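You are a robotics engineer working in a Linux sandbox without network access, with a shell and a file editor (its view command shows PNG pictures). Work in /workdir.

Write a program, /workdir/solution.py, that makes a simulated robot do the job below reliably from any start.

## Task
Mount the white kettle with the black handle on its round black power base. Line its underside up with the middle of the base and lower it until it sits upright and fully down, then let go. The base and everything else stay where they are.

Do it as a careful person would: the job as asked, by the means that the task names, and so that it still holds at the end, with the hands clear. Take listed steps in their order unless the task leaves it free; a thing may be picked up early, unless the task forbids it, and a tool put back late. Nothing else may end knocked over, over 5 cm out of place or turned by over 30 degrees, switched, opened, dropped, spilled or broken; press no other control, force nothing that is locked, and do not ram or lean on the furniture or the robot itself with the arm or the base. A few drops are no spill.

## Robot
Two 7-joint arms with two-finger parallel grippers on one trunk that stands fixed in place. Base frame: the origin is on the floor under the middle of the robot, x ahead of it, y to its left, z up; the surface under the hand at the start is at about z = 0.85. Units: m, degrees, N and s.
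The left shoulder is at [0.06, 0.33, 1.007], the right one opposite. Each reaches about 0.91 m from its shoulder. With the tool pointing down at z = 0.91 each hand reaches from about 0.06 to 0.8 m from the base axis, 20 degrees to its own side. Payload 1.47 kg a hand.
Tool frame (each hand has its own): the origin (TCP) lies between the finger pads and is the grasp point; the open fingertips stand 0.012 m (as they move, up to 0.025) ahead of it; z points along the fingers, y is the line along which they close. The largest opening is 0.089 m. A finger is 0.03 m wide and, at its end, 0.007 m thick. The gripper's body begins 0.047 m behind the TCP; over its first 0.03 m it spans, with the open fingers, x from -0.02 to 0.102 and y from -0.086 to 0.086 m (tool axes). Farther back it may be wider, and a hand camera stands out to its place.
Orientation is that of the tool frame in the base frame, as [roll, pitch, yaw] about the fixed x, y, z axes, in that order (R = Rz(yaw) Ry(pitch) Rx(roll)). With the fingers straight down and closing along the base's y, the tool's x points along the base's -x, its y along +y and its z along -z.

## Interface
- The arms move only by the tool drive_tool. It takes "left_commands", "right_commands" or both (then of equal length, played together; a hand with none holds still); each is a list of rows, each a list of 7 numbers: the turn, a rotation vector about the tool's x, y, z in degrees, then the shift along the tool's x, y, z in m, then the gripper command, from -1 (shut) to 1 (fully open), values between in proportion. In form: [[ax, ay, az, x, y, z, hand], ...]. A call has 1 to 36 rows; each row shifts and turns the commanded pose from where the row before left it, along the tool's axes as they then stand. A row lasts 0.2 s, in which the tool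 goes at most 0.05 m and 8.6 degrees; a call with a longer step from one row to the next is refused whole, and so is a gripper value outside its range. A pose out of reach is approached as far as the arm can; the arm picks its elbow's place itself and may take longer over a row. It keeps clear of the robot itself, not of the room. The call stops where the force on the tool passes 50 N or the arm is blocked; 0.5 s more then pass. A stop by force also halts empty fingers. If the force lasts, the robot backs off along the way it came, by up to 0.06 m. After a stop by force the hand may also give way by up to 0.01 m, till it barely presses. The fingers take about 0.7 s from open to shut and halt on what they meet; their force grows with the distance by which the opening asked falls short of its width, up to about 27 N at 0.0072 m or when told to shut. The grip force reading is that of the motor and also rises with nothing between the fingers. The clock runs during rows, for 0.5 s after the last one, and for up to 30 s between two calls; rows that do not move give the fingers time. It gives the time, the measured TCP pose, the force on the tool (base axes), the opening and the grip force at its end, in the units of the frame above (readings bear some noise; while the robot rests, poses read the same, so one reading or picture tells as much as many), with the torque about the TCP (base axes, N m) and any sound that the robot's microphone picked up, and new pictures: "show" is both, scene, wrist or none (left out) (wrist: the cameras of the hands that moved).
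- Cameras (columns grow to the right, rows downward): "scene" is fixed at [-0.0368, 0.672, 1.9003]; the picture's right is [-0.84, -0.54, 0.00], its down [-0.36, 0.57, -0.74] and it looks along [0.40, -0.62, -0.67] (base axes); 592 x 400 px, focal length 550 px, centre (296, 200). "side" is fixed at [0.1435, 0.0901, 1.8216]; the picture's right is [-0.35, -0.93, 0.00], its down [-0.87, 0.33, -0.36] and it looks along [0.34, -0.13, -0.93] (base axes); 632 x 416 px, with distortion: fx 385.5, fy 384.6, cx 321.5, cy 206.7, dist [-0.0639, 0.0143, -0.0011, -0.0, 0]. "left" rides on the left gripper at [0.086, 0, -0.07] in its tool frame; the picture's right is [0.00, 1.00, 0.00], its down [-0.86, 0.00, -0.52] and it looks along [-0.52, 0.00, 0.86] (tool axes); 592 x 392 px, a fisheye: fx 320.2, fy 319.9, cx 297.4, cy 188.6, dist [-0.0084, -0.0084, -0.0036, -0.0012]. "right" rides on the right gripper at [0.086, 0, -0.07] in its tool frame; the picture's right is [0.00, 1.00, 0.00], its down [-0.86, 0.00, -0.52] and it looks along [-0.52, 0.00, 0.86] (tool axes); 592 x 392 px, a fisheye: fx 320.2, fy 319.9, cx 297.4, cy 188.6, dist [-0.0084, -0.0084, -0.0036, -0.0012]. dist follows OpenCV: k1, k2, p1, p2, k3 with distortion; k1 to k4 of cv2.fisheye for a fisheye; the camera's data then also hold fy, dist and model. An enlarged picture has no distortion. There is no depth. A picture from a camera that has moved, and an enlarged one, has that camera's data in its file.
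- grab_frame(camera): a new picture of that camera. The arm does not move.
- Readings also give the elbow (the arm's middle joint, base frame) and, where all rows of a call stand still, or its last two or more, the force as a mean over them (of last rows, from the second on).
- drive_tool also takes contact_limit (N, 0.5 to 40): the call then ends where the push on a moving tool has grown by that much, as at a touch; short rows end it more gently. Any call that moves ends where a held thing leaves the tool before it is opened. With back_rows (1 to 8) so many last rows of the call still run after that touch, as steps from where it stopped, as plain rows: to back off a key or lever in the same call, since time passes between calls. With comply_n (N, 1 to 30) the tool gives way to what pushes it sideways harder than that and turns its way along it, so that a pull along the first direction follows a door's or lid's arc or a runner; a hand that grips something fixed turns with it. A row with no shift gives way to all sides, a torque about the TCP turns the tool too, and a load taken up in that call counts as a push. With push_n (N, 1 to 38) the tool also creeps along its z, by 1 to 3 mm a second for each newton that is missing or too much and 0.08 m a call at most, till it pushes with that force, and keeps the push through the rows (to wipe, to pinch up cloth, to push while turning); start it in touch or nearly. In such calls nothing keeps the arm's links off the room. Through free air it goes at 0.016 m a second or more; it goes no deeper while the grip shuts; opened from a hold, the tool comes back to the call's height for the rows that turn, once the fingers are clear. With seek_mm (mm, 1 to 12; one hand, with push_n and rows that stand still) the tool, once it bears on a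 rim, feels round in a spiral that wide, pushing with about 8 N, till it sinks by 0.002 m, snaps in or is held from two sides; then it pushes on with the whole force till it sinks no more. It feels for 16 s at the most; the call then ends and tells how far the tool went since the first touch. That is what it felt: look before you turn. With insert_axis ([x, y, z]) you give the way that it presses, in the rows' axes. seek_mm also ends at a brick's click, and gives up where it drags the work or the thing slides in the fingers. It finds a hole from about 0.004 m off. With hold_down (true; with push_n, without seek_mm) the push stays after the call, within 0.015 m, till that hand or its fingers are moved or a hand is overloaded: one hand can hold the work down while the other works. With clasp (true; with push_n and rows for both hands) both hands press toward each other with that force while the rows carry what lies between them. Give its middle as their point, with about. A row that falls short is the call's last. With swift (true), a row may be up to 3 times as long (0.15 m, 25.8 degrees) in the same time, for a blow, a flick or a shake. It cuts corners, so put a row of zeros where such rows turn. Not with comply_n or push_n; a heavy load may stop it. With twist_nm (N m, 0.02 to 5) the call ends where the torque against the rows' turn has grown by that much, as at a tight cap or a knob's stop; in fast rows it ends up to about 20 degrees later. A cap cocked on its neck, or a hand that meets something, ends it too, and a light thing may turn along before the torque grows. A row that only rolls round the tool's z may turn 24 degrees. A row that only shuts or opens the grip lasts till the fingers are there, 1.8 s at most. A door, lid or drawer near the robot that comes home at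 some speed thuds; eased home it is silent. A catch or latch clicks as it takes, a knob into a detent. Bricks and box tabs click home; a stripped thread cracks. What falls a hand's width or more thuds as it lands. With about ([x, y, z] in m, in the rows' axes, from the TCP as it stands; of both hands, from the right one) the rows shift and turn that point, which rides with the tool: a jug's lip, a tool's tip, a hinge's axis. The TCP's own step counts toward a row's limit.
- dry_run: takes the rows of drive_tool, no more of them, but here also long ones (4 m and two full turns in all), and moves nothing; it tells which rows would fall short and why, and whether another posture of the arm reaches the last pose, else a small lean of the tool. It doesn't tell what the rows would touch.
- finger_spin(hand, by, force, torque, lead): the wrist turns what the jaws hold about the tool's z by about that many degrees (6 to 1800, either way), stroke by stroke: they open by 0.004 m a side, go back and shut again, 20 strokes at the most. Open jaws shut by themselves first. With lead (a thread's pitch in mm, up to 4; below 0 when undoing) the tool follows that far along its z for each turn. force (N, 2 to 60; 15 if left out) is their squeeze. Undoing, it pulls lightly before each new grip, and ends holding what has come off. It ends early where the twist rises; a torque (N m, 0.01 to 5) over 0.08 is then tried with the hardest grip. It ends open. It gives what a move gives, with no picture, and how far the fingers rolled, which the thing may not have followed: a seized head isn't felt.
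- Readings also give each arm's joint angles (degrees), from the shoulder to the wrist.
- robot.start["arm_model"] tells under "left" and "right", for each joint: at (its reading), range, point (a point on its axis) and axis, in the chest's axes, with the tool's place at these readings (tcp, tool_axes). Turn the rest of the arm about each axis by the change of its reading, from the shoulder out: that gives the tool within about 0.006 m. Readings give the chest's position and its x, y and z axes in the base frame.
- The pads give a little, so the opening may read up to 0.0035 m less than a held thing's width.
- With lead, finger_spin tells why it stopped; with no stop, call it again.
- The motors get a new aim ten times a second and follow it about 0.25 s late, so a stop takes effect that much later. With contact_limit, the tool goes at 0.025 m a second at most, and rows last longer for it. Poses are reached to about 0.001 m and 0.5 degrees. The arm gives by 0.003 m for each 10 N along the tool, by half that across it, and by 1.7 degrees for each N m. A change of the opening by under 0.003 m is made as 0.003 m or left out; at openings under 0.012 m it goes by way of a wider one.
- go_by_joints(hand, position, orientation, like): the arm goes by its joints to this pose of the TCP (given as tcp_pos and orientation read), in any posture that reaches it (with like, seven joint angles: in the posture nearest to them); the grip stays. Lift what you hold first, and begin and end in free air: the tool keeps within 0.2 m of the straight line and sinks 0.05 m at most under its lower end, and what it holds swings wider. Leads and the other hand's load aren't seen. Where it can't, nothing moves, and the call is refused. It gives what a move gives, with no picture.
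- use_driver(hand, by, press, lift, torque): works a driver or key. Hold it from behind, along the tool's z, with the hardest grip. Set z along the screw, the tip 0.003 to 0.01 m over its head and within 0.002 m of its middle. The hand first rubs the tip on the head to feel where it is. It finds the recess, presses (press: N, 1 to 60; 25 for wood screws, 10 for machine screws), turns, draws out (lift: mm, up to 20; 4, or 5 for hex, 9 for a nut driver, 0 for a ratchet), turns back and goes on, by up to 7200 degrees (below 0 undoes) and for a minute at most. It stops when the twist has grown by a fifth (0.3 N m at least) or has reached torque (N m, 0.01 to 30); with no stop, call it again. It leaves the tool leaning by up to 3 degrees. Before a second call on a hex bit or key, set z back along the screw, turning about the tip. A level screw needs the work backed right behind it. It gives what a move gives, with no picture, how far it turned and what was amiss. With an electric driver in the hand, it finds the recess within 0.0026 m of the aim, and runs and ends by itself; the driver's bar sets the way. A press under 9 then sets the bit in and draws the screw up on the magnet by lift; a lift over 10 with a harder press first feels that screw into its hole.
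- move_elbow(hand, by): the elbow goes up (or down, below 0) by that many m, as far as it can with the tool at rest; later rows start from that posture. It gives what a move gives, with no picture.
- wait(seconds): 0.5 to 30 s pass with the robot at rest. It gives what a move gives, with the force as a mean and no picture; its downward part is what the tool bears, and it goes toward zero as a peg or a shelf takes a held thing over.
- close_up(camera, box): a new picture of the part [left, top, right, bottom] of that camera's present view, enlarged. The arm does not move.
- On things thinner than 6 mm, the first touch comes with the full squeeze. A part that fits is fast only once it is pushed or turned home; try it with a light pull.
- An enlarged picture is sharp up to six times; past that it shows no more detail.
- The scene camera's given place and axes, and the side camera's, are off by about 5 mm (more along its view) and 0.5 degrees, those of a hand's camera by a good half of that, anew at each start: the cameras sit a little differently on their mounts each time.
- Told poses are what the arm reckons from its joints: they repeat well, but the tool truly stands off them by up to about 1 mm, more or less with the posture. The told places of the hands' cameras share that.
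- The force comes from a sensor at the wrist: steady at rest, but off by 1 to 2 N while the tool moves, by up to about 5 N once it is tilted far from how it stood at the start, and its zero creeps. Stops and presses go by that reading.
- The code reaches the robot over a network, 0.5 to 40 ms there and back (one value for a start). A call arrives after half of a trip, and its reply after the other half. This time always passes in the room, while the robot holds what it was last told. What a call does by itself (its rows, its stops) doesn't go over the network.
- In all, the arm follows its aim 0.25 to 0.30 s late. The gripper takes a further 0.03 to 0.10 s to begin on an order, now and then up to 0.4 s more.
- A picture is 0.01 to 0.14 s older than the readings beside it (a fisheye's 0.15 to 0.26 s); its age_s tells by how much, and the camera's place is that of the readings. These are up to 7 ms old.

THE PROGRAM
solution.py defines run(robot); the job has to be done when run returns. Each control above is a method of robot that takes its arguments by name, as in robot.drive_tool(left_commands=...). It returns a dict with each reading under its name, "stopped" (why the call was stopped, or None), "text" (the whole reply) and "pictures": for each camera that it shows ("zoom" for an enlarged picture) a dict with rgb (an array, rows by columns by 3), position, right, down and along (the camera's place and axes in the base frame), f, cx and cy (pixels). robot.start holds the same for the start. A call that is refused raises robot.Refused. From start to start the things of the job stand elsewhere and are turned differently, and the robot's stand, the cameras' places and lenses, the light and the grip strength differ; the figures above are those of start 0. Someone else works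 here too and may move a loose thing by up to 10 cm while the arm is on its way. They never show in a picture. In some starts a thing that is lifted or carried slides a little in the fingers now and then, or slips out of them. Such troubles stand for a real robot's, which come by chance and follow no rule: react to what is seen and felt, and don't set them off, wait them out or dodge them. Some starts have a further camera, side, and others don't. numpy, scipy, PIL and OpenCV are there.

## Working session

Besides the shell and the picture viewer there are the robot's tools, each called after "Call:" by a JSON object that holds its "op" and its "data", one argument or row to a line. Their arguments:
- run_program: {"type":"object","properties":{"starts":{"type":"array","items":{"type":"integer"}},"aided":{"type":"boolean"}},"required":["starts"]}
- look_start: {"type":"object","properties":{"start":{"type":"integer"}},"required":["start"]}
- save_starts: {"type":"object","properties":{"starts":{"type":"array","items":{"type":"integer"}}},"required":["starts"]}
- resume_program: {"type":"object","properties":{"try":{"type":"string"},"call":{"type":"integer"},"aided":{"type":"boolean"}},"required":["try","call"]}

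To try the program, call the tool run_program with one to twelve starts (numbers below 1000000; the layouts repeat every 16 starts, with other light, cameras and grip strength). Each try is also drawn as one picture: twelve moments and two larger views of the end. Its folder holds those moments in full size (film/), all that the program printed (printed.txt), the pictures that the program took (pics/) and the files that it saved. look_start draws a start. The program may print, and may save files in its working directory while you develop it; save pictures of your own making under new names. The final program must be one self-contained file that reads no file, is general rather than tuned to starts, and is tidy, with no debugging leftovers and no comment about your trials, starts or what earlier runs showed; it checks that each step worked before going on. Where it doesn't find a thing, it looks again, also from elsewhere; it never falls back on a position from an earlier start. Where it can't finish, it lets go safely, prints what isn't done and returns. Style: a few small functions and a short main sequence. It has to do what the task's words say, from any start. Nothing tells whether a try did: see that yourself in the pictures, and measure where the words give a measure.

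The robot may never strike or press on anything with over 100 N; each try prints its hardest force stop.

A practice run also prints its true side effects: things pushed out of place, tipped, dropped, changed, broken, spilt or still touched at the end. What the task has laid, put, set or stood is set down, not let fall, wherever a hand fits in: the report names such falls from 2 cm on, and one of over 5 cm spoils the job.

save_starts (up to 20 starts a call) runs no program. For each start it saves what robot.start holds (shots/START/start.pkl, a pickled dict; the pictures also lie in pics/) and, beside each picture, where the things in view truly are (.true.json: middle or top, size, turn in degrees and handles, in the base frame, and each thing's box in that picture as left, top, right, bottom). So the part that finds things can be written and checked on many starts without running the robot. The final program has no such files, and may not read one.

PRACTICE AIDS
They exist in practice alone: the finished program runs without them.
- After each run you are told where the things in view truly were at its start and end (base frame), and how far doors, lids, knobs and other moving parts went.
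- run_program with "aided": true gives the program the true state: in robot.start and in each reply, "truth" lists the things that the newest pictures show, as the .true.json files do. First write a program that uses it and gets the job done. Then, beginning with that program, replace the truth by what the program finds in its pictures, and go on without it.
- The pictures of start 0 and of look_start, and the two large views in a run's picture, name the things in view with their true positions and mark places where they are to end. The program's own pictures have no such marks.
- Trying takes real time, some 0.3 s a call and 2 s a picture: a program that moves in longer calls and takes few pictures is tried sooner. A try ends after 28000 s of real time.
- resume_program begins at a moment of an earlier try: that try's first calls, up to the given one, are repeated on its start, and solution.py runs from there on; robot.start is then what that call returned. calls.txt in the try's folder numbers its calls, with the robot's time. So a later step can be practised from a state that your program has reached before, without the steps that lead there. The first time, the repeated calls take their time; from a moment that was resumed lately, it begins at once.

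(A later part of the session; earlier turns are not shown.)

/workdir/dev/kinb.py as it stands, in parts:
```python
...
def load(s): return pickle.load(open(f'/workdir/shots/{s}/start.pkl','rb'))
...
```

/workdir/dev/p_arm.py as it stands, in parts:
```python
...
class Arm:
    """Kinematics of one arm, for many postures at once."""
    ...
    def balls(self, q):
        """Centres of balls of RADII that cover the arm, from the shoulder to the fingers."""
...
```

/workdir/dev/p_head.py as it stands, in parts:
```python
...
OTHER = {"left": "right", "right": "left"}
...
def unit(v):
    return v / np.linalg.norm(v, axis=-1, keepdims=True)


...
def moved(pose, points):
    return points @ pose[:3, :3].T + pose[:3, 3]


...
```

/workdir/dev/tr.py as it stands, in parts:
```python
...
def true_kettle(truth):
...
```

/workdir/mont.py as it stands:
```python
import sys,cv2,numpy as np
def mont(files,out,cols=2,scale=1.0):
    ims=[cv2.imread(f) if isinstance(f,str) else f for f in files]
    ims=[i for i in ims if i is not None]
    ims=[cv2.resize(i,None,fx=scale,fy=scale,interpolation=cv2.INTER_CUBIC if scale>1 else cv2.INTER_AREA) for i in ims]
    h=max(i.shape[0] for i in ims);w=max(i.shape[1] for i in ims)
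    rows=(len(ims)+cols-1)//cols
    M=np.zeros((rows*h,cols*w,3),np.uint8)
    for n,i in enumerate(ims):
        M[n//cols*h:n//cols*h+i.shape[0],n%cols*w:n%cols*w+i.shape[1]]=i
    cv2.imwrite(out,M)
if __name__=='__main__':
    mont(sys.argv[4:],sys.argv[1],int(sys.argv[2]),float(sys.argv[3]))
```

```bash
cd /workdir; ls; ls dev runs; cat dev/p_head.py
```

```text
dev
mont.py
pics
res.sh
runs
shots
show.py
solution.py
start0
v
dev:
common.py
e1.py
e2.py
e3.py
e4.py
e5.py
e6.py
e7.py
e8.py
e9.py
kin.py
kinb.py
lg.py
lg2.py
meas.py
p_arm.py
p_head.py
p_rig.py
t1.py
t10.py
t11.py
t2.py
t3.py
t4.py
t5.py
t6.py
t7.py
t8.py
t9.py
tr.py

runs:
002_start1
002_start13
002_start4
002_start5
003_start5
004_start1
005_start5
006_start1
006_start5
006_start6
007_start5
007_start9
008_start9
009_start16
009_start17
009_start18
009_start19
009_start20
009_start22
009_start24
009_start25
009_start26
009_start27
009_start28
009_start30
010_start28
011_start28
012_start20
012_start28
013_start20
013_start28
014_start28
015_start28
"""Mount the kettle on its power base.

One hand takes the upright of the handle from the side, with a finger through the
loop, so that the kettle stays level. The other hand's camera watches it. Kettle,
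base and their tall neighbours are found by fitting their outlines to the pictures.
Poses are 4 x 4 matrices in the robot's base frame; lengths are in metres.
"""
import cv2
import numpy as np
from scipy.spatial.transform import Rotation

OUTWARD = {"left": 1, "right": -1}
OTHER = {"left": "right", "right": "left"}
UP = np.array([0.0, 0.0, 1.0])
COUNTER_Z = 0.85
SEAT_HEIGHT = 0.016         # floor of the base's dish, over the counter
CARRY_HEIGHT = 0.044        # the kettle's foot on its way, over the counter
HAND_EYE = np.array([0.086, 0.0, -0.07])
EYE_SLANT = np.radians(31)  # between a hand camera's view and the fingers
BAR_POINT = np.array([0.1235, 0.0, 0.125])  # where the handle is held, in the kettle's frame
BAR_LEAN = np.radians(3.5)
AJAR, SHUT, WIDE = 0.05, -1.0, 1.0


class Trouble(Exception):
    """A step did not work."""


# ---------------------------------------------------------------- geometry

def unit(v):
    return v / np.linalg.norm(v, axis=-1, keepdims=True)


def frame(position=(0, 0, 0), turn=(0, 0, 0)):
    """Pose, or stack of poses, from positions and rotation vectors."""
    position, turn = np.broadcast_arrays(np.asarray(position, float), np.asarray(turn, float))
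    pose = np.tile(np.eye(4), position.shape[:-1] + (1, 1))
    pose[..., :3, :3] = Rotation.from_rotvec(turn.copy()).as_matrix()
    pose[..., :3, 3] = position
    return pose


def turn_of(matrix):
    return Rotation.from_matrix(matrix[..., :3, :3]).as_rotvec()


def yaw_of(pose):
    return np.arctan2(pose[1, 0], pose[0, 0])


def tilt_of(pose):
    return np.degrees(np.arccos(min(1.0, pose[2, 2])))


def gap(a, b):
    """Level distance between two poses."""
    return np.hypot(*(a[:2, 3] - b[:2, 3]))


def moved(pose, points):
    return points @ pose[:3, :3].T + pose[:3, 3]


def handle_grip(side, dip):
    """The tool's pose in the kettle's frame, coming at the handle from side +1 or -1 and from above."""
    bar = np.array([-np.sin(BAR_LEAN), 0.0, np.cos(BAR_LEAN)])
    across = np.array([0.0, side, 0.0])
    z = np.cos(dip) * across - np.sin(dip) * bar
    x = np.sin(dip) * across + np.cos(dip) * bar
    grip = frame(BAR_POINT)
    grip[:3, :3] = np.column_stack([x, np.cross(z, x), z])
    return backed_off(grip, 0.005)


def backed_off(tool, back, up=0.0):
    return frame(up * UP) @ tool @ frame([0, 0, -back])


def viewing_pose(eye, target):
    """Tool pose that puts its camera at eye, with target in the picture just clear of the fingers."""
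    ray = np.subtract(target, eye)
    pitch = np.arctan2(np.hypot(*ray[:2]), -ray[2]) - EYE_SLANT + np.radians(10)
    tool = frame(eye, np.arctan2(ray[1], ray[0]) * UP) @ frame(turn=[0, np.pi - pitch, 0])
    return tool @ frame(-HAND_EYE)
```

```bash
cd /workdir; cat dev/p_arm.py dev/p_rig.py
```

```text
# ---------------------------------------------------------------- arms and routes

class Arm:
    """Kinematics of one arm, for many postures at once."""

    RADII = np.array([70, 65, 70, 95, 65, 60, 50, 50, 60, 65, 55, 55, 30, 30]) / 1000

    def __init__(self, start, hand):
        model, self.outward = start["arm_model"][hand], OUTWARD[hand]
        chest = np.array(start["chest position"])
        self.zero = np.radians(model["at"])
        self.low, self.high = np.radians(model["range"]).T
        self.points = np.array(model["point"]) + chest
        self.axes = unit(np.array(model["axis"]))
        self.tool = frame(model["tcp"] + chest, turn_of(np.array(model["tool_axes"]).T))

    def forward(self, q):
        """Tool poses, and each joint's place and axis."""
        pose, points, axes = np.tile(np.eye(4), (len(q), 1, 1)), [], []
        for point, axis, angle in zip(self.points, self.axes, (q - self.zero).T):
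            points.append(pose[:, :3, :3] @ point + pose[:, :3, 3])
            axes.append(pose[:, :3, :3] @ axis)
            pose = pose @ frame(point, angle[:, None] * axis) @ frame(-point)
        return pose @ self.tool, np.stack(points, 1), np.stack(axes, 1)

    def solve(self, goal, q, rounds):
        """Postures near q for the goal poses, and how far each falls short."""
        for _ in range(rounds):
            tool, points, axes = self.forward(q)
            error = np.hstack([(goal - tool)[:, :3, 3], 0.3 * turn_of(goal @ np.linalg.inv(tool))])
            jac = np.concatenate([np.cross(axes, tool[:, None, :3, 3] - points), 0.3 * axes], 2)
            step = (jac @ np.linalg.solve(jac.swapaxes(1, 2) @ jac + 1e-4 * np.eye(6), error[..., None]))[..., 0]
            step /= np.maximum(1, np.abs(step).max(1, keepdims=True) / 0.4)
            q = np.clip(q + step, self.low, self.high)
        return q, np.linalg.norm(error, axis=1)

    def postures(self, goal, now):
        """A spread of postures that reach the goal."""
        seeds = np.random.default_rng(0).uniform(self.low, self.high, (200, 7))
        q, short = self.solve(goal, np.vstack([now, seeds]), 40)
        return q[short < 1e-3]

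    def balls(self, q):
        """Centres of balls of RADII that cover the arm, from the shoulder to the fingers."""
        tool, points, axes = self.forward(q)
        shoulder, elbow, wrist = points[:, 0], points[:, 3], points[:, 4]
        _, a2, _, a4, a5, a6, _ = self.outward * axes.swapaxes(0, 1)
        links = [shoulder, shoulder - 0.085 * a2, (shoulder + elbow) / 2 - 0.03 * a2, elbow - 0.04 * a4,
                 wrist + 0.26 * a5, wrist + 0.17 * a5, wrist + 0.09 * a5 + 0.07 * a6, wrist + 0.07 * a6, wrist]
        hand = [[0, 0, -0.24], [0, 0, -0.15], [0, 0, -0.07], HAND_EYE, [0, 0, 0]]
        return np.stack(links + [tool[:, :3, :3] @ p + tool[:, :3, 3] for p in hand], 1)


def crowding(room):
    """Cost of the room left (in m, any number of values per posture) falling under 5 cm."""
    return (np.clip(0.05 - room, 0, None) ** 2).reshape(len(room), -1).max(1) / 0.05 ** 2


def room_between(centres, radii, other_centres, other_radii):
    return np.linalg.norm(centres[:, :, None] - other_centres[:, None], axis=-1) - radii[:, None] - other_radii


def room_to_posts(centres, radii, posts):
    """Room between balls and upright cylinders (x, y, radius, top)."""
    posts = np.array(posts)
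    aside = np.linalg.norm(centres[:, :, None, :2] - posts[:, :2], axis=-1) - posts[:, 2]
    above = centres[:, :, None, 2] - posts[:, 3]
    inside = np.maximum(aside, above).clip(max=0)
    return np.hypot(aside.clip(0), above.clip(0)) + inside - radii[:, None]


def posture_cost(rig, hand, q, posts):
    """How near postures come to joint stops, the robot itself, the furniture and the posts."""
    arm, radii = rig.arms[hand], Arm.RADII
    balls = arm.balls(q)
    others = rig.balls(OTHER[hand])
    camera_mast, own_foot = (-0.085, 0, 0.04, 2.0), (*arm.points[0, :2], 0.07, 1.04)
    under_cupboard = np.maximum(0.64 - balls[..., 0], 1.45 - balls[..., 2]) - radii
    rooms = [0.12 * np.minimum(q - arm.low, arm.high - q),
             0.2 * (q[:, 3] - np.radians(28)),
             balls[:, 3, 2] - 1.10,
             balls[:, 4:12, 2] - radii[4:12] - 0.90,
             under_cupboard,
             0.68 - np.abs(balls[..., 1]) - radii,
             room_to_posts(balls, radii, posts + [camera_mast]),
             room_to_posts(balls[:, 6:], radii[6:], [own_foot]),
             room_between(balls[:, 6:], radii[6:], balls[:, :3], radii[:3]),
             room_between(balls, radii, others[None], radii)]
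    return sum(crowding(room) for room in rooms)


def swing_cost(rig, hand, q, posts):
    """Cost of going by the joints from the present posture to each of q."""
    now = rig.joints(hand)
    costs = [posture_cost(rig, hand, now + t * (q - now), posts) for t in np.linspace(0.1, 1, 10)]
    return np.max(costs, 0) + 0.02 * np.abs(q - now).sum(1)


def plan_carry(rig, hand, q, kettle, base, grip, posts):
    """Best of many curved carries that begin in one of the postures q: (cost, index in q, kettle poses)."""
    arm, count, rng = rig.arms[hand], 500, np.random.default_rng(0)
    picks = np.arange(count) % len(q)
    start, end = (np.append(pose[:2, 3], COUNTER_Z + CARRY_HEIGHT) for pose in (kettle, base))
    bend, slant, timing = rng.uniform(-1, 1, (3, count))
    via = (start + end) / 2 + 0.7 * bend[:, None] * np.cross(UP, end - start)
    reach = np.arctan2(*(end - arm.points[0])[1::-1])
    heading = np.arctan2(*(kettle @ grip)[1::-1, 2])
    turn = (reach - heading + np.pi) % (2 * np.pi) - np.pi + np.radians(40) * slant
    outline = np.array([[0, 0, 0.06, 1], [0, 0, 0.14, 1], [0.12, 0, 0.05, 1], [0.055, -0.1, 0.02, 1]]).T
    q, worst, route = q[picks], np.zeros(count), []
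    for t in np.linspace(0, 1, 21):
        place = (1 - t) ** 2 * start + 2 * t * (1 - t) * via + t ** 2 * end
        route.append(frame(place, (yaw_of(kettle) + turn * t ** (1.6 ** timing))[:, None] * UP))
        before = q
        q, short = arm.solve(route[-1] @ grip, q, 4)
        load = (route[-1] @ outline).swapaxes(1, 2)[..., :3]
        to_load = room_between(arm.balls(q)[:, :10], Arm.RADII[:10], load[:, :2], 0.08)
        cost = (posture_cost(rig, hand, q, posts) + crowding(to_load) + 10 * (short > 0.002)
                + 2 * crowding(room_to_posts(load, np.array([0.08, 0.075, 0.02, 0.02]), posts) - 0.01)
                + crowding(0.05 + 0.2 * (0.3 - np.abs(q - before))))
        worst = np.maximum(worst, cost)
    worst += 0.1 * np.abs(turn) + 0.1 * bend ** 2
    best = worst.argmin()
    return worst[best], picks[best], [poses[best] for poses in route]


def plan_pick(rig, hand, grip, kettle, base, posts):
    """Cost of doing the job with this hand from this side of the handle, and the posture to begin in."""
    arm = rig.arms[hand]
    first = q = arm.postures(backed_off(kettle @ grip, 0.07, 0.14), rig.joints(hand))
    if not len(q):
        return np.inf, None
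    cost = swing_cost(rig, hand, q, posts + [kettle_post(kettle)])
    for back, up in ((0.07, 0.07), (0.07, 0), (0, 0)):
        q, short = arm.solve(backed_off(kettle @ grip, back, up), q, 5)
        cost = np.maximum(cost, posture_cost(rig, hand, q, posts) + 10 * (short > 0.002))
    good = np.argsort(cost)[:25]
    good = good[cost[good] < cost.min() + 0.5]
    carry_cost, index, _ = plan_carry(rig, hand, q[good], kettle, base, grip, posts)
    return carry_cost + cost[good[index]], first[good[index]]


def kettle_post(kettle):
    return (*kettle[:2, 3], 0.09, kettle[2, 3] + 0.22)



# ---------------------------------------------------------------- the robot

class Rig:
    """The robot with its latest readings."""

    def __init__(self, robot):
        self.robot, self.state = robot, robot.start
        self.arms = {hand: Arm(robot.start, hand) for hand in OTHER}
        self.jaws = dict.fromkeys(OTHER, WIDE)

    def tool(self, hand):
        turn = Rotation.from_euler("xyz", self.state[hand + "_orientation"], degrees=True)
        return frame(self.state[hand + "_tcp_pos"], turn.as_rotvec())

    def joints(self, hand):
        return np.radians(self.state[hand + "_joint angles"])

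    def balls(self, hand):
        return self.arms[hand].balls(self.joints(hand)[None])[0]

    def rest(self):
        self.state = self.robot.wait(seconds=0.5)

    def drive(self, hand, rows, **limits):
        """Play rows of six numbers; tells why they stopped short, if they did."""
        for i in range(0, len(rows), 36):
            commands = [[*map(float, row), self.jaws[hand]] for row in rows[i:i + 36]]
            self.state = self.robot.drive_tool(**{hand + "_commands": commands}, **limits)
            if self.state["stopped"]:
                return self.state["stopped"]
        return None

    def follow(self, hand, goals, step=0.03, **limits):
        """Go straight from goal pose to goal pose; tells why it stopped short, if it did."""
        rows = []
        for here, goal in zip([self.tool(hand)] + goals, goals):
            change = np.linalg.inv(here) @ goal
            turn, shift = turn_of(change), change[:3, 3]
            count = int(max(np.linalg.norm(shift) / step, np.linalg.norm(turn) / 0.1)) + 1
            rows += [np.append(np.degrees(turn), shift @ frame(turn=turn * i / count)[:3, :3]) / count
                     for i in range(count)]
        stop = self.drive(hand, rows, **limits)
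        if not stop and np.linalg.norm((self.tool(hand) - goals[-1])[:3, 3]) > 0.02:
            return "out of reach"
        return stop

    def set_jaws(self, hand, opening):
        self.jaws[hand] = opening
        self.drive(hand, np.zeros((6, 6)))

    def swing(self, hand, posture):
        """Go by the joints to a posture; tells whether the arm got there."""
        goal = self.arms[hand].forward(posture[None])[0][0]
        angles = Rotation.from_matrix(goal[:3, :3]).as_euler("xyz", degrees=True)
        try:
            self.state = self.robot.go_by_joints(hand=hand, position=goal[:3, 3].tolist(),
                                                 orientation=angles.tolist(), like=np.degrees(posture).tolist())
        except self.robot.Refused:
            return False
        return not self.state["stopped"]
```

```bash
cd /workdir; cat dev/e6.py dev/e8.py dev/tr.py dev/lg2.py; cat res.sh
```

```text
import pickle, time
LOG=[]
def th(truth,name):
    return next((t for t in truth if t['name']==name),None)
def snap(rig,tag,cam,around=None,radius=0.2):
    if around is None:
        r=rig.robot.grab_frame(camera=cam); pic=r['pictures'][cam]; rig.raw[cam]=pic
    else:
        raw=rig.raw[cam]; C=np.array([raw['right'],raw['down'],raw['along']]); p=C@(np.array(around)-raw['position'])
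        t=np.arctan2(np.hypot(p[0],p[1]),p[2]); uv=raw['f']*t*p[:2]/np.hypot(p[0],p[1])+[raw['cx'],raw['cy']]
        h=raw['f']*radius/np.linalg.norm(p); H,W=raw['rgb'].shape[:2]
        box=np.clip(np.r_[uv-h,uv+h],0,[W,H,W,H]).round().astype(int).tolist()
        try: r=rig.robot.close_up(camera=cam,box=box)
        except rig.robot.Refused as e: print(tag,e); return
        pic=r['pictures']['zoom']
    for t in r.get('truth',[]): rig.truth[t['name']]=t
    LOG.append(dict(tag=tag,cam=cam,zoom=around is not None,pic=pic,truth=r.get('truth',[]),known=dict(rig.truth),state={k:v for k,v in rig.state.items() if k not in('pictures','truth')},keys=list(r)))
def truths(rig):
    k=rig.truth['kettle']; y=np.radians(k['yaw']); c=np.array(k['centre'])
    K=frame([c[0]-.0285*np.cos(y),c[1]-.0285*np.sin(y),c[2]-.098],y*UP)
    b=rig.truth['kettle base']; return K,frame([*(b.get('top') or b['centre'])[:2],.85])
HIGH=[(0.6,0,0.42,1.1)]
def lookout(rig,h,eye,target):
    q=rig.arms[h].postures(viewing_pose(np.multiply(eye,[1,OUTWARD[h],1]),target),rig.joints(h)); c=swing_cost(rig,h,q,HIGH)
    for i in c.argsort()[:3]:
        if rig.swing(h,q[i]): return
        print('swing failed',h,rig.state['stopped'])
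def say(rig,h,tag,*a):
    s=rig.state; k=rig.truth['kettle']
    print(tag,*a,'q',np.round(s[h+'_joint angles']).astype(int),'F',s[h+'_force'],'w',s[h+'_gripper_width'],'K',k['centre'],k['yaw'],k['tilt'])
A=([.33,.50,1.36],[.55,0,.9]); B=([.14,.2,1.33],[.5,0.03,.85])
def job(rig):
    for h in OTHER: rig.follow(h,[frame((1.22-rig.tool(h)[2,3])*UP)@rig.tool(h)])
    for name,L in (('B',B),('A',A)):
        for h in OTHER: lookout(rig,h,*L)
        rig.rest()
        for h in OTHER: snap(rig,name,h)
        K,Bs=truths(rig)
        for h in OTHER:
            snap(rig,name+'base',h,Bs[:3,3],0.2)
            if name=='A': snap(rig,name+'kettle',h,K[:3,3]+.11*UP,0.22)
    o=np.array(rig.truth['saucer']['centre'][:2])-[.615,.167]
    posts=[(.548+o[0],-.165+o[1],.075,.995),(.565+o[0],.315+o[1],.075,.918),(.773+o[0],-.33+o[1],.15,1.08)]
    for attempt in range(3):
        K,Bs=truths(rig)
        plans=[(*plan_pick(rig,h,handle_grip(s,np.radians(d)),K,Bs,posts),h,s,d) for h in OTHER for s in(-1,1) for d in (20,30,40)]
        c,q,h,s,d=min(plans,key=lambda p:p[0]+.01*abs(p[4]-30)); ob=OTHER[h]; grip=handle_grip(s,np.radians(d))
        print('plan',round(c,2),h,s,d,np.degrees(q).round(),rig.swing(h,q))
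        rig.set_jaws(h,AJAR); bad=False
        for tag,back in (('hover',0.07),('pre',0),('grasp',None)):
            rig.rest(); snap(rig,tag,h); snap(rig,tag,ob,K[:3,3]+.11*UP,0.22)
            K2,Bs=truths(rig)
            if gap(K,K2)>0.015: say(rig,h,'MOVED at '+tag,gap(K,K2)); bad=True; break
            if back is not None:
                st=rig.follow(h,[backed_off(K2@grip,back)],step=0.005,contact_limit=5)
                if st: say(rig,h,tag,st); bad=True; break
        if not bad: break
        if tag!='hover': rig.follow(h,[backed_off(rig.tool(h),.07)])
        rig.follow(h,[frame((1.15-rig.tool(h)[2,3])*UP)@rig.tool(h)]); lookout(rig,h,*A); rig.rest(); snap(rig,'A2',h); snap(rig,'A2',ob)
    if bad: return
    rig.set_jaws(h,SHUT); rig.rest(); snap(rig,'shut',ob,K[:3,3]+.11*UP,0.22)
    K,Bs=truths(rig); grip=np.linalg.inv(K)@rig.tool(h)
    st=rig.follow(h,[frame(CARRY_HEIGHT*UP)@rig.tool(h)],step=0.01); rig.rest()
    snap(rig,'lifted',h); snap(rig,'lifted',ob,K[:3,3]+.15*UP,0.22); say(rig,h,'lifted',st)
    c,_,route=plan_carry(rig,h,rig.joints(h)[None],K,Bs,grip,posts)
    for leg in (route[1:8],route[8:15],route[15:]):
        st=rig.follow(h,[k@grip for k in leg]); rig.rest(); snap(rig,'carry',ob,leg[-1][:3,3]+.11*UP,0.22)
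        if st: say(rig,h,'carry',round(c,2),st); snap(rig,'trouble',ob); snap(rig,'trouble',h); return
    say(rig,h,'carry',round(c,2))
    snap(rig,'above',h); snap(rig,'above','scene')
    K,B2=truths(rig); print('off',(K-B2)[:3,3].round(4),'base moved',gap(Bs,B2))
    rig.follow(h,[frame(np.append((B2-K)[:2,3],0))@rig.tool(h)])
    z=rig.tool(h)[2,3]
    st=rig.follow(h,[frame(-0.04*UP)@rig.tool(h)],step=0.002,contact_limit=8); rig.rest(); snap(rig,'seated',ob,B2[:3,3]+.12*UP,0.17); say(rig,h,'seated',bool(st),round(z-rig.tool(h)[2,3],4))
    rig.set_jaws(h,AJAR); st=rig.follow(h,[backed_off(rig.tool(h),.07),backed_off(rig.tool(h),.07,.13)]); lookout(rig,h,*A); rig.rest()
    snap(rig,'end',h)
    for x in OTHER: snap(rig,'end',x,B2[:3,3]+.12*UP,0.17)
    K,B2=truths(rig); say(rig,h,'end',st,(K-B2)[:3,3].round(4))
def run(robot):
    np.set_printoptions(suppress=True,linewidth=200)
    rig=Rig(robot); rig.raw={}; rig.truth={t['name']:t for t in robot.start['truth']}
    try: job(rig)
    finally: pickle.dump(dict(log=LOG,start={k:v for k,v in robot.start.items()}),open('log.pkl','wb'))


def run(robot):
    np.set_printoptions(suppress=True,linewidth=200,precision=4)
    rig=Rig.__new__(Rig); rig.robot=robot; rig.state=robot.start; rig.jaws={'left':SHUT,'right':WIDE}; h='left'
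    def see(tag):
        rig.rest(); tr=robot.close_up(camera='right',box=[140,100,260,220])['truth']; T={t['name']:t for t in tr}; K=true_kettle(tr); Bs=true_base(tr)
        print(tag,(K-Bs)[:3,3]*1000//.1/10,np.degrees(K[:2,2]).round(1),round(np.degrees(yaw_of(K))),'cord',T.get('kettle base cord',{}).get('centre'),'base',Bs[:2,3],T['kettle base']['yaw'],'F',rig.state['left_force']); return K,Bs
    K,Bs=see('start'); y=yaw_of(K); grip=np.linalg.inv(K)@rig.tool(h)
    B=Bs[:3,3]+.016*UP; way=np.array([1.,0,0])
    def pose(d,up):
        tilt=np.radians(5.5)*np.sqrt(max(d,.006)/.03); edge=B+(0.075-d)*way
        return frame(edge+up*UP,tilt*np.cross(UP,way))@frame(-0.075*way,y*UP)@grip
    for up in (.02,.008):
        rig.follow(h,[pose(.04,up)]); K,_=see('tilted'); y=yaw_of(K); grip=np.linalg.inv(K)@rig.tool(h)
    for d in (.04,.03,.024,.018,.014,.011,.008,.006,.004,.002,0,0):
        st=rig.follow(h,[pose(d,.001)],step=.002); K,_=see(d); y=yaw_of(K); grip=np.linalg.inv(K)@rig.tool(h)
        if np.linalg.norm(rig.state['left_force'][:2])>20: break
    rig.set_jaws(h,AJAR); see('open')


LOCAL={('kettle','centre'):[.028,0,.098],('kettle','handles'):[.1215,0,.113],('kettle lid','centre'):[-.0002,.0005,.199],('kettle lid','handles'):[-.0164,0,.222],('kettle lid','pivot'):[.0581,0,.199],('kettle switch','pivot'):[.0327,-.0626,.022],('kettle switch','centre'):[.0521,-.0965,.022]}
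def true_kettle(truth):
    T={t['name']:t for t in truth}
    pts=[(v,np.ravel(T[n][k])[:3]) for (n,k),v in LOCAL.items() if k in T.get(n,{})]
    if 'kettle' not in T or 'centre' not in T['kettle']: return None
    k=T['kettle']
    if k['tilt']==0 and k['foot_top_z'][0] in (.85,.866) or len(pts)<3:
        if k['tilt']>1: return None
        R=frame(turn=np.radians(k['yaw'])*UP)[:3,:3]; a,b=map(np.array,zip(*pts)); return frame((b-a@R.T).mean(0),np.radians(k['yaw'])*UP)
    a,b=map(np.array,zip(*pts)); R=Rotation.align_vectors(b-b.mean(0),a-a.mean(0))[0]
    return frame(b.mean(0)-R.apply(a.mean(0)),R.as_rotvec())
def true_base(truth):
    b=next((t for t in truth if t['name']=='kettle base'),None)
    return b and frame([*(b.get('top') or b['centre'])[:2],.85])
import pickle,sys,numpy as np,cv2
sys.path.insert(0,'.')
from mont import mont
# usage: cols scale run:idx,idx ...
ims=[]
for a in sys.argv[3:]:
    r,idx=a.split(':'); d=pickle.load(open(f'runs/{r}/log.pkl','rb'))['log']
    for i in eval('['+idx+']'):
        im=np.ascontiguousarray((255*(d[i]['pic']['rgb'][...,::-1]/255.)**0.7).astype(np.uint8))
        if d[i]['cam']!='scene' and d[i]['pic']['down'][2]>0: im=np.ascontiguousarray(im[::-1,::-1])
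        cv2.putText(im,f"{r[9:]}/{i} {d[i]['tag']} {d[i]['cam']}",(5,20),0,.7,(0,255,255),2); ims.append(im)
mont(ims,'v/a.png',int(sys.argv[1]),float(sys.argv[2]))
#!/bin/bash
n=$(ls runs | tail -n 1 | cut -d_ -f1); for d in runs/${n}_*; do echo "## $d"; cat $d/printed.txt; done
```

```bash
cd /workdir; python3 dev/lg2.py 2 1.0 009_start16:0,1,4,5,6,7; python3 - <<'E'
import pickle
d=pickle.load(open('runs/009_start16/log.pkl','rb'))
for i,l in enumerate(d['log']):
    p=l['pic']; print(i,l['tag'],l['cam'],l['zoom'],p['rgb'].shape,round(p['f']),p.get('model'),p.get('age_s'),[k for k in p if k not in('rgb','position','right','down','along','f','cx','cy')])
print(d['start'].keys()); print({k:(v['rgb'].shape,[x for x in v]) for k,v in d['start']['pictures'].items()})
E
```

```text
0 B left False (392, 592, 3) 320 fisheye 0.195 ['fy', 'dist', 'model', 'age_s']
1 B right False (392, 592, 3) 320 fisheye 0.196 ['fy', 'dist', 'model', 'age_s']
2 Bbase left True (592, 592, 3) 1128 None 0.169 ['age_s']
3 Bbase right True (592, 592, 3) 1171 None 0.213 ['age_s']
4 A left False (392, 592, 3) 320 fisheye 0.169 ['fy', 'dist', 'model', 'age_s']
5 A right False (392, 592, 3) 320 fisheye 0.204 ['fy', 'dist', 'model', 'age_s']
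6 Abase left True (592, 592, 3) 992 None 0.176 ['age_s']
7 Akettle left True (592, 592, 3) 684 None 0.173 ['age_s']
8 Abase right True (592, 592, 3) 1156 None 0.207 ['age_s']
9 Akettle right True (592, 592, 3) 578 None 0.204 ['age_s']
10 hover right False (392, 592, 3) 320 fisheye 0.186 ['fy', 'dist', 'model', 'age_s']
11 hover left True (592, 592, 3) 684 None 0.192 ['age_s']
12 pre right False (392, 592, 3) 320 fisheye 0.212 ['fy', 'dist', 'model', 'age_s']
13 pre left True (592, 592, 3) 684 None 0.194 ['age_s']
14 grasp right False (392, 592, 3) 320 fisheye 0.189 ['fy', 'dist', 'model', 'age_s']
15 grasp left True (592, 592, 3) 684 None 0.195 ['age_s']
16 shut left True (592, 592, 3) 684 None 0.174 ['age_s']
17 lifted right False (392, 592, 3) 320 fisheye 0.21 ['fy', 'dist', 'model', 'age_s']
18 lifted left True (592, 592, 3) 661 None 0.183 ['age_s']
19 carry left True (592, 592, 3) 778 None 0.172 ['age_s']
20 carry left True (592, 592, 3) 813 None 0.178 ['age_s']
21 carry left True (592, 592, 3) 810 None 0.168 ['age_s']
22 above right False (392, 592, 3) 320 fisheye 0.212 ['fy', 'dist', 'model', 'age_s']
23 above scene False (400, 592, 3) 550 None 0.112 ['age_s']
24 seated left True (592, 592, 3) 1101 None 0.183 ['age_s']
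25 end right False (392, 592, 3) 320 fisheye 0.198 ['fy', 'dist', 'model', 'age_s']
26 end left True (592, 592, 3) 1101 None 0.194 ['age_s']
27 end right True (592, 592, 3) 1288 None 0.184 ['age_s']
dict_keys(['stopped', 'text', 'time', 'left_tcp_pos', 'left_orientation', 'left_force', 'left_wrist_torque', 'left_gripper_width', 'left_grasp_force', 'left_joint angles', 'left_elbow', 'right_tcp_pos', 'right_orientation', 'right_force', 'right_wrist_torque', 'right_gripper_width', 'right_grasp_force', 'right_joint angles', 'right_elbow', 'chest position', 'chest axes', 'truth', 'pictures', 'arm_model'])
{'scene': ((400, 592, 3), ['position', 'right', 'down', 'along', 'f', 'cx', 'cy', 'age_s', 'rgb']), 'right': ((392, 592, 3), ['position', 'right', 'down', 'along', 'f', 'cx', 'cy', 'fy', 'dist', 'model', 'age_s', 'rgb']), 'left': ((392, 592, 3), ['position', 'right', 'down', 'along', 'f', 'cx', 'cy', 'fy', 'dist', 'model', 'age_s', 'rgb']), 'side': ((416, 632, 3), ['position', 'right', 'down', 'along', 'f', 'cx', 'cy', 'fy', 'dist', 'model', 'age_s', 'rgb'])}
```

View /workdir/v/a.png

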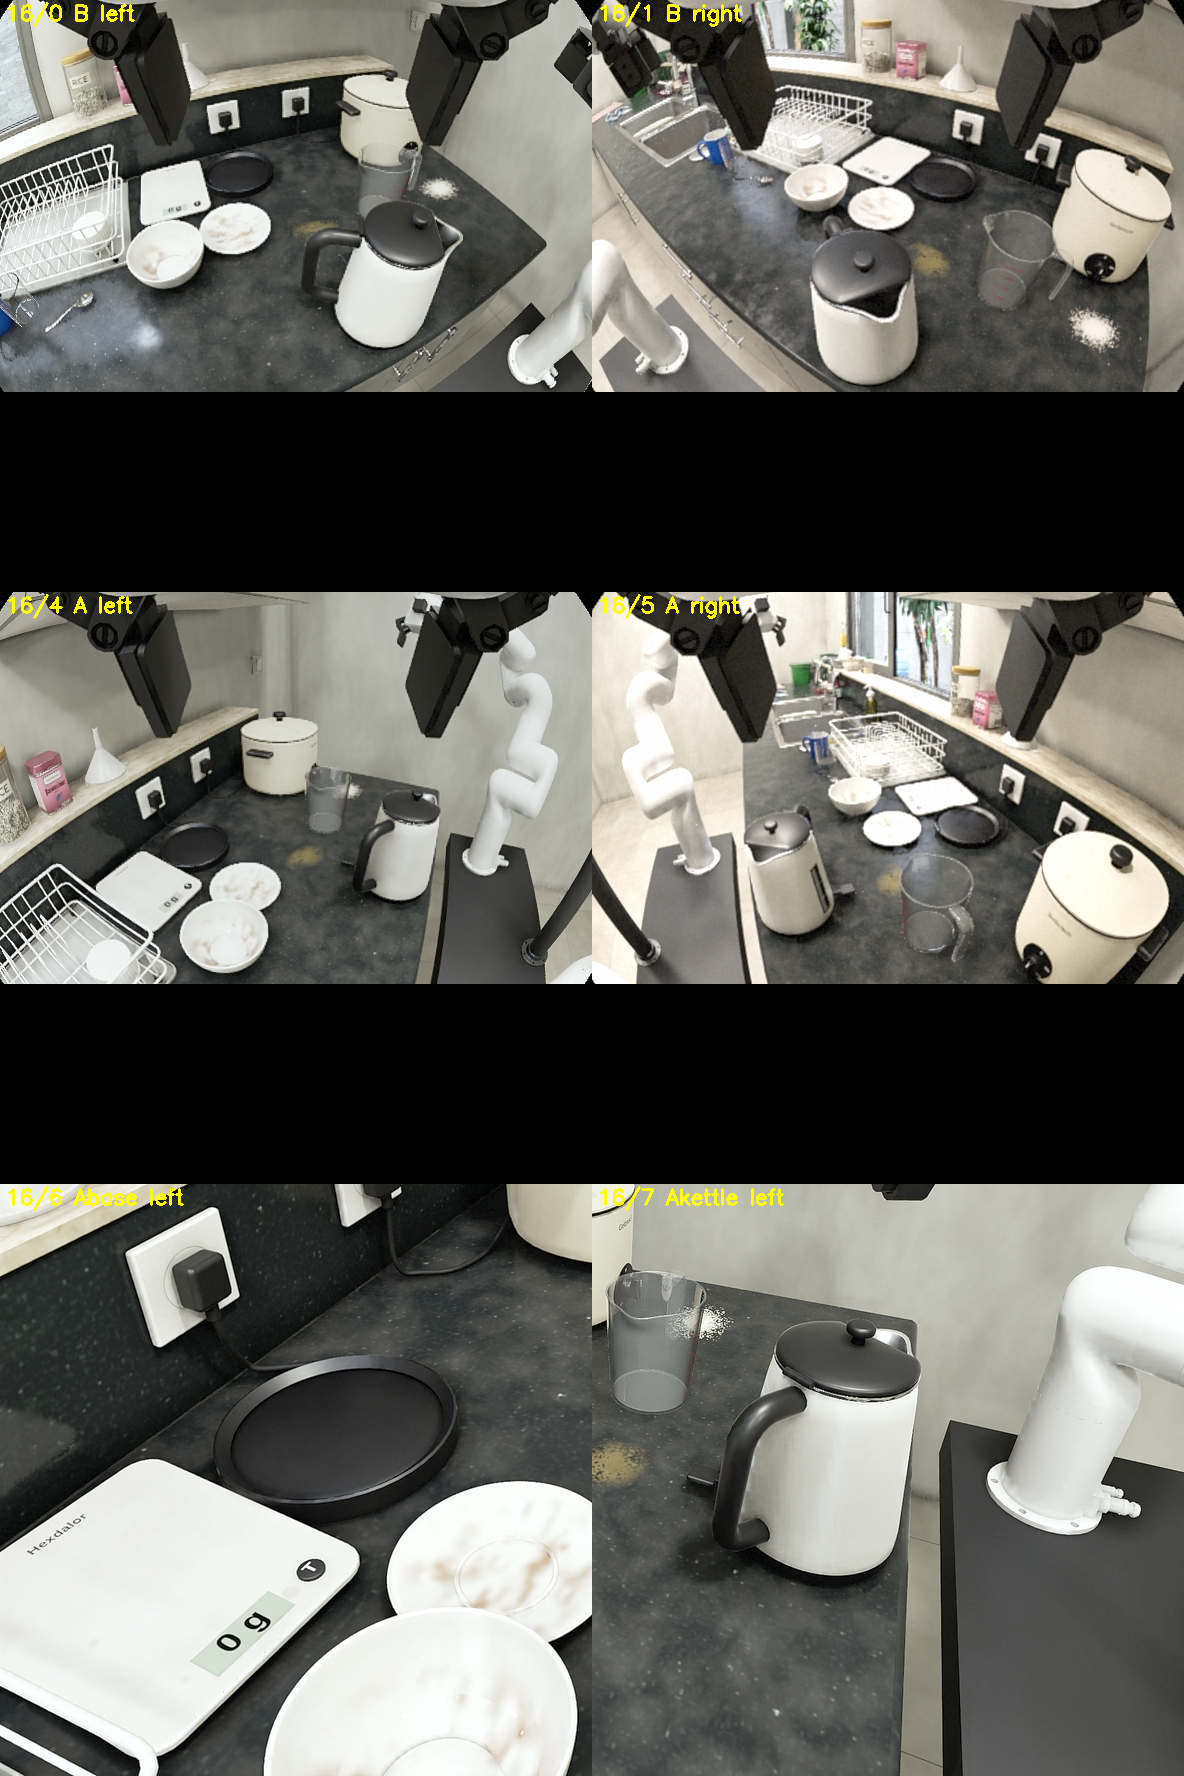

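```bash
cd /workdir; cat > dev/data.py <<'E'
import pickle,glob,os
exec(open('dev/p_head.py').read()); exec(open('dev/p_arm.py').read()); exec(open('dev/tr.py').read())
np.set_printoptions(suppress=True,linewidth=200,precision=3)
def load(pat='runs/00[79]_start*'):
    out={}
    for d in sorted(glob.glob(pat)):
        if os.path.exists(d+'/log.pkl'):
            x=pickle.load(open(d+'/log.pkl','rb')); x['arms']={h:Arm(x['start'],h) for h in OTHER}; out[int(d.split('start')[1])]=x
    return out
def tk(l):
    return true_kettle(l['truth']) if any(t['name']=='kettle' for t in l['truth']) else None
def balls_of(x,l):
    return {h:x['arms'][h].balls(np.radians(l['state'][h+'_joint angles'])[None])[0] for h in OTHER}
E
cat > dev/p_see.py <<'E'

# ---------------------------------------------------------------- pictures

class View:
    """A picture, the camera that took it and the balls (x, y, z, radius) that may stand in its way."""

    def __init__(self, picture, screens):
        self.picture, self.screens = picture, screens
        self.eye = np.array(picture["position"])
        self.axes = np.array([picture[name] for name in ("right", "down", "along")])
        grey = cv2.GaussianBlur(picture["rgb"].mean(2, dtype=np.float32), (0, 0), 0.7)
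        self.light = np.sqrt(grey / np.percentile(grey, 95))

    def pixels(self, points):
        picture, seen = self.picture, (points - self.eye) @ self.axes.T
        flat = seen[..., :2] / np.maximum(seen[..., 2:], 1e-3)
        if picture.get("model") == "fisheye":
            slope = np.linalg.norm(flat, axis=-1, keepdims=True) + 1e-9
            angle = np.arctan(slope)
            flat *= angle * np.polyval([*picture["dist"][::-1], 1], angle ** 2) / slope
        return flat * (picture["f"], picture.get("fy", picture["f"])) + (picture["cx"], picture["cy"])

    def sample(self, points):
        """Brightness at a two-dimensional array of points; NaN outside the picture."""
        return cv2.remap(self.light, self.pixels(points).astype(np.float32), None, cv2.INTER_LINEAR, borderValue=np.nan)


def circle(radius, height, count=60):
    angle = np.linspace(0, 2 * np.pi, count, endpoint=False)
    return on_axis(radius, angle, height)


def on_axis(radius, angle, height):
    return np.stack(np.broadcast_arrays(radius * np.cos(angle), radius * np.sin(angle), height), -1)


def polyline(corners, count):
    corners = np.array(corners)
    run = np.append(0, np.linalg.norm(np.diff(corners, axis=0), axis=1).cumsum())
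    return np.column_stack([np.interp(np.linspace(0, run[-1], count), run, column) for column in corners.T])


def edge(line, eye, thickness=0.0):
    """Points of a line that has its dark side on the left, each with the way across to that side."""
    across = unit(np.cross(np.gradient(line, axis=0), line - eye))
    return np.hstack([line - thickness * across, across])


def screened(points, eye, balls):
    """Which points lie behind one of the balls."""
    ray, to_ball = unit(eye - points)[:, None], balls[:, :3] - points[:, None]
    along = (to_ball * ray).sum(2, keepdims=True).clip(0)
    return (np.linalg.norm(to_ball - along * ray, axis=2) < balls[:, 3]).any(1)
E
cat > dev/v1.py <<'E'
exec(open('dev/data.py').read()); exec(open('dev/p_see.py').read())
D=load()
import sys
from mont import mont
# unwrap the body onto (angle, height) with the true pose, averaged over many views
acc=0;n=0
ang=np.radians(np.arange(-180,180,.5)); zs=np.arange(.21,-.005,-.0007)
A,Z=np.meshgrid(ang,zs); R=np.interp(Z,[.015,.196],[.078,.063])
P=on_axis(R,A,Z)
ims=[]
for s,x in D.items():
    for i in (7,9,10,12):
        l=x['log'][i]; K=tk(l)
        if K is None: continue
        v=View(l['pic'],None); e=moved(np.linalg.inv(K),v.eye)
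        w=(unit(e-P)*on_axis(1,A,.08)).sum(2)
        L=v.sample(moved(K,P)); w=np.where(np.isnan(L),0,(w-.35).clip(0)); acc=acc+w*np.nan_to_num(L); n=n+w
im=(255*(acc/(n+1e-6))).clip(0,255).astype(np.uint8); im=cv2.cvtColor(cv2.resize(im,None,fx=2,fy=2),cv2.COLOR_GRAY2BGR)
for a in range(-180,180,20): cv2.putText(im,str(a),(int((a+180)*4),12),0,.4,(0,255,255)); cv2.line(im,((a+180)*4,14),((a+180)*4,24),(0,255,255))
for z in np.arange(0,.21,.02): y=int((.21-z)/.0007*2); cv2.putText(im,'%.2f'%z,(0,y),0,.4,(0,0,255)); cv2.line(im,(0,y),(40,y),(0,0,255))
cv2.imwrite('v/a.png',im)
print(D[16]['log'][6]['pic']['along'],D[16]['log'][6]['pic']['position'],D[16]['log'][6]['pic']['cx'],D[16]['log'][4]['pic']['dist'])
E
PYTHONPATH=$PYTHONPATH:. python3 dev/v1.py
```

```text
[ 0.349 -0.793 -0.499] [0.331 0.5   1.362] -73.8 [-0.008 -0.008 -0.004 -0.001]
```

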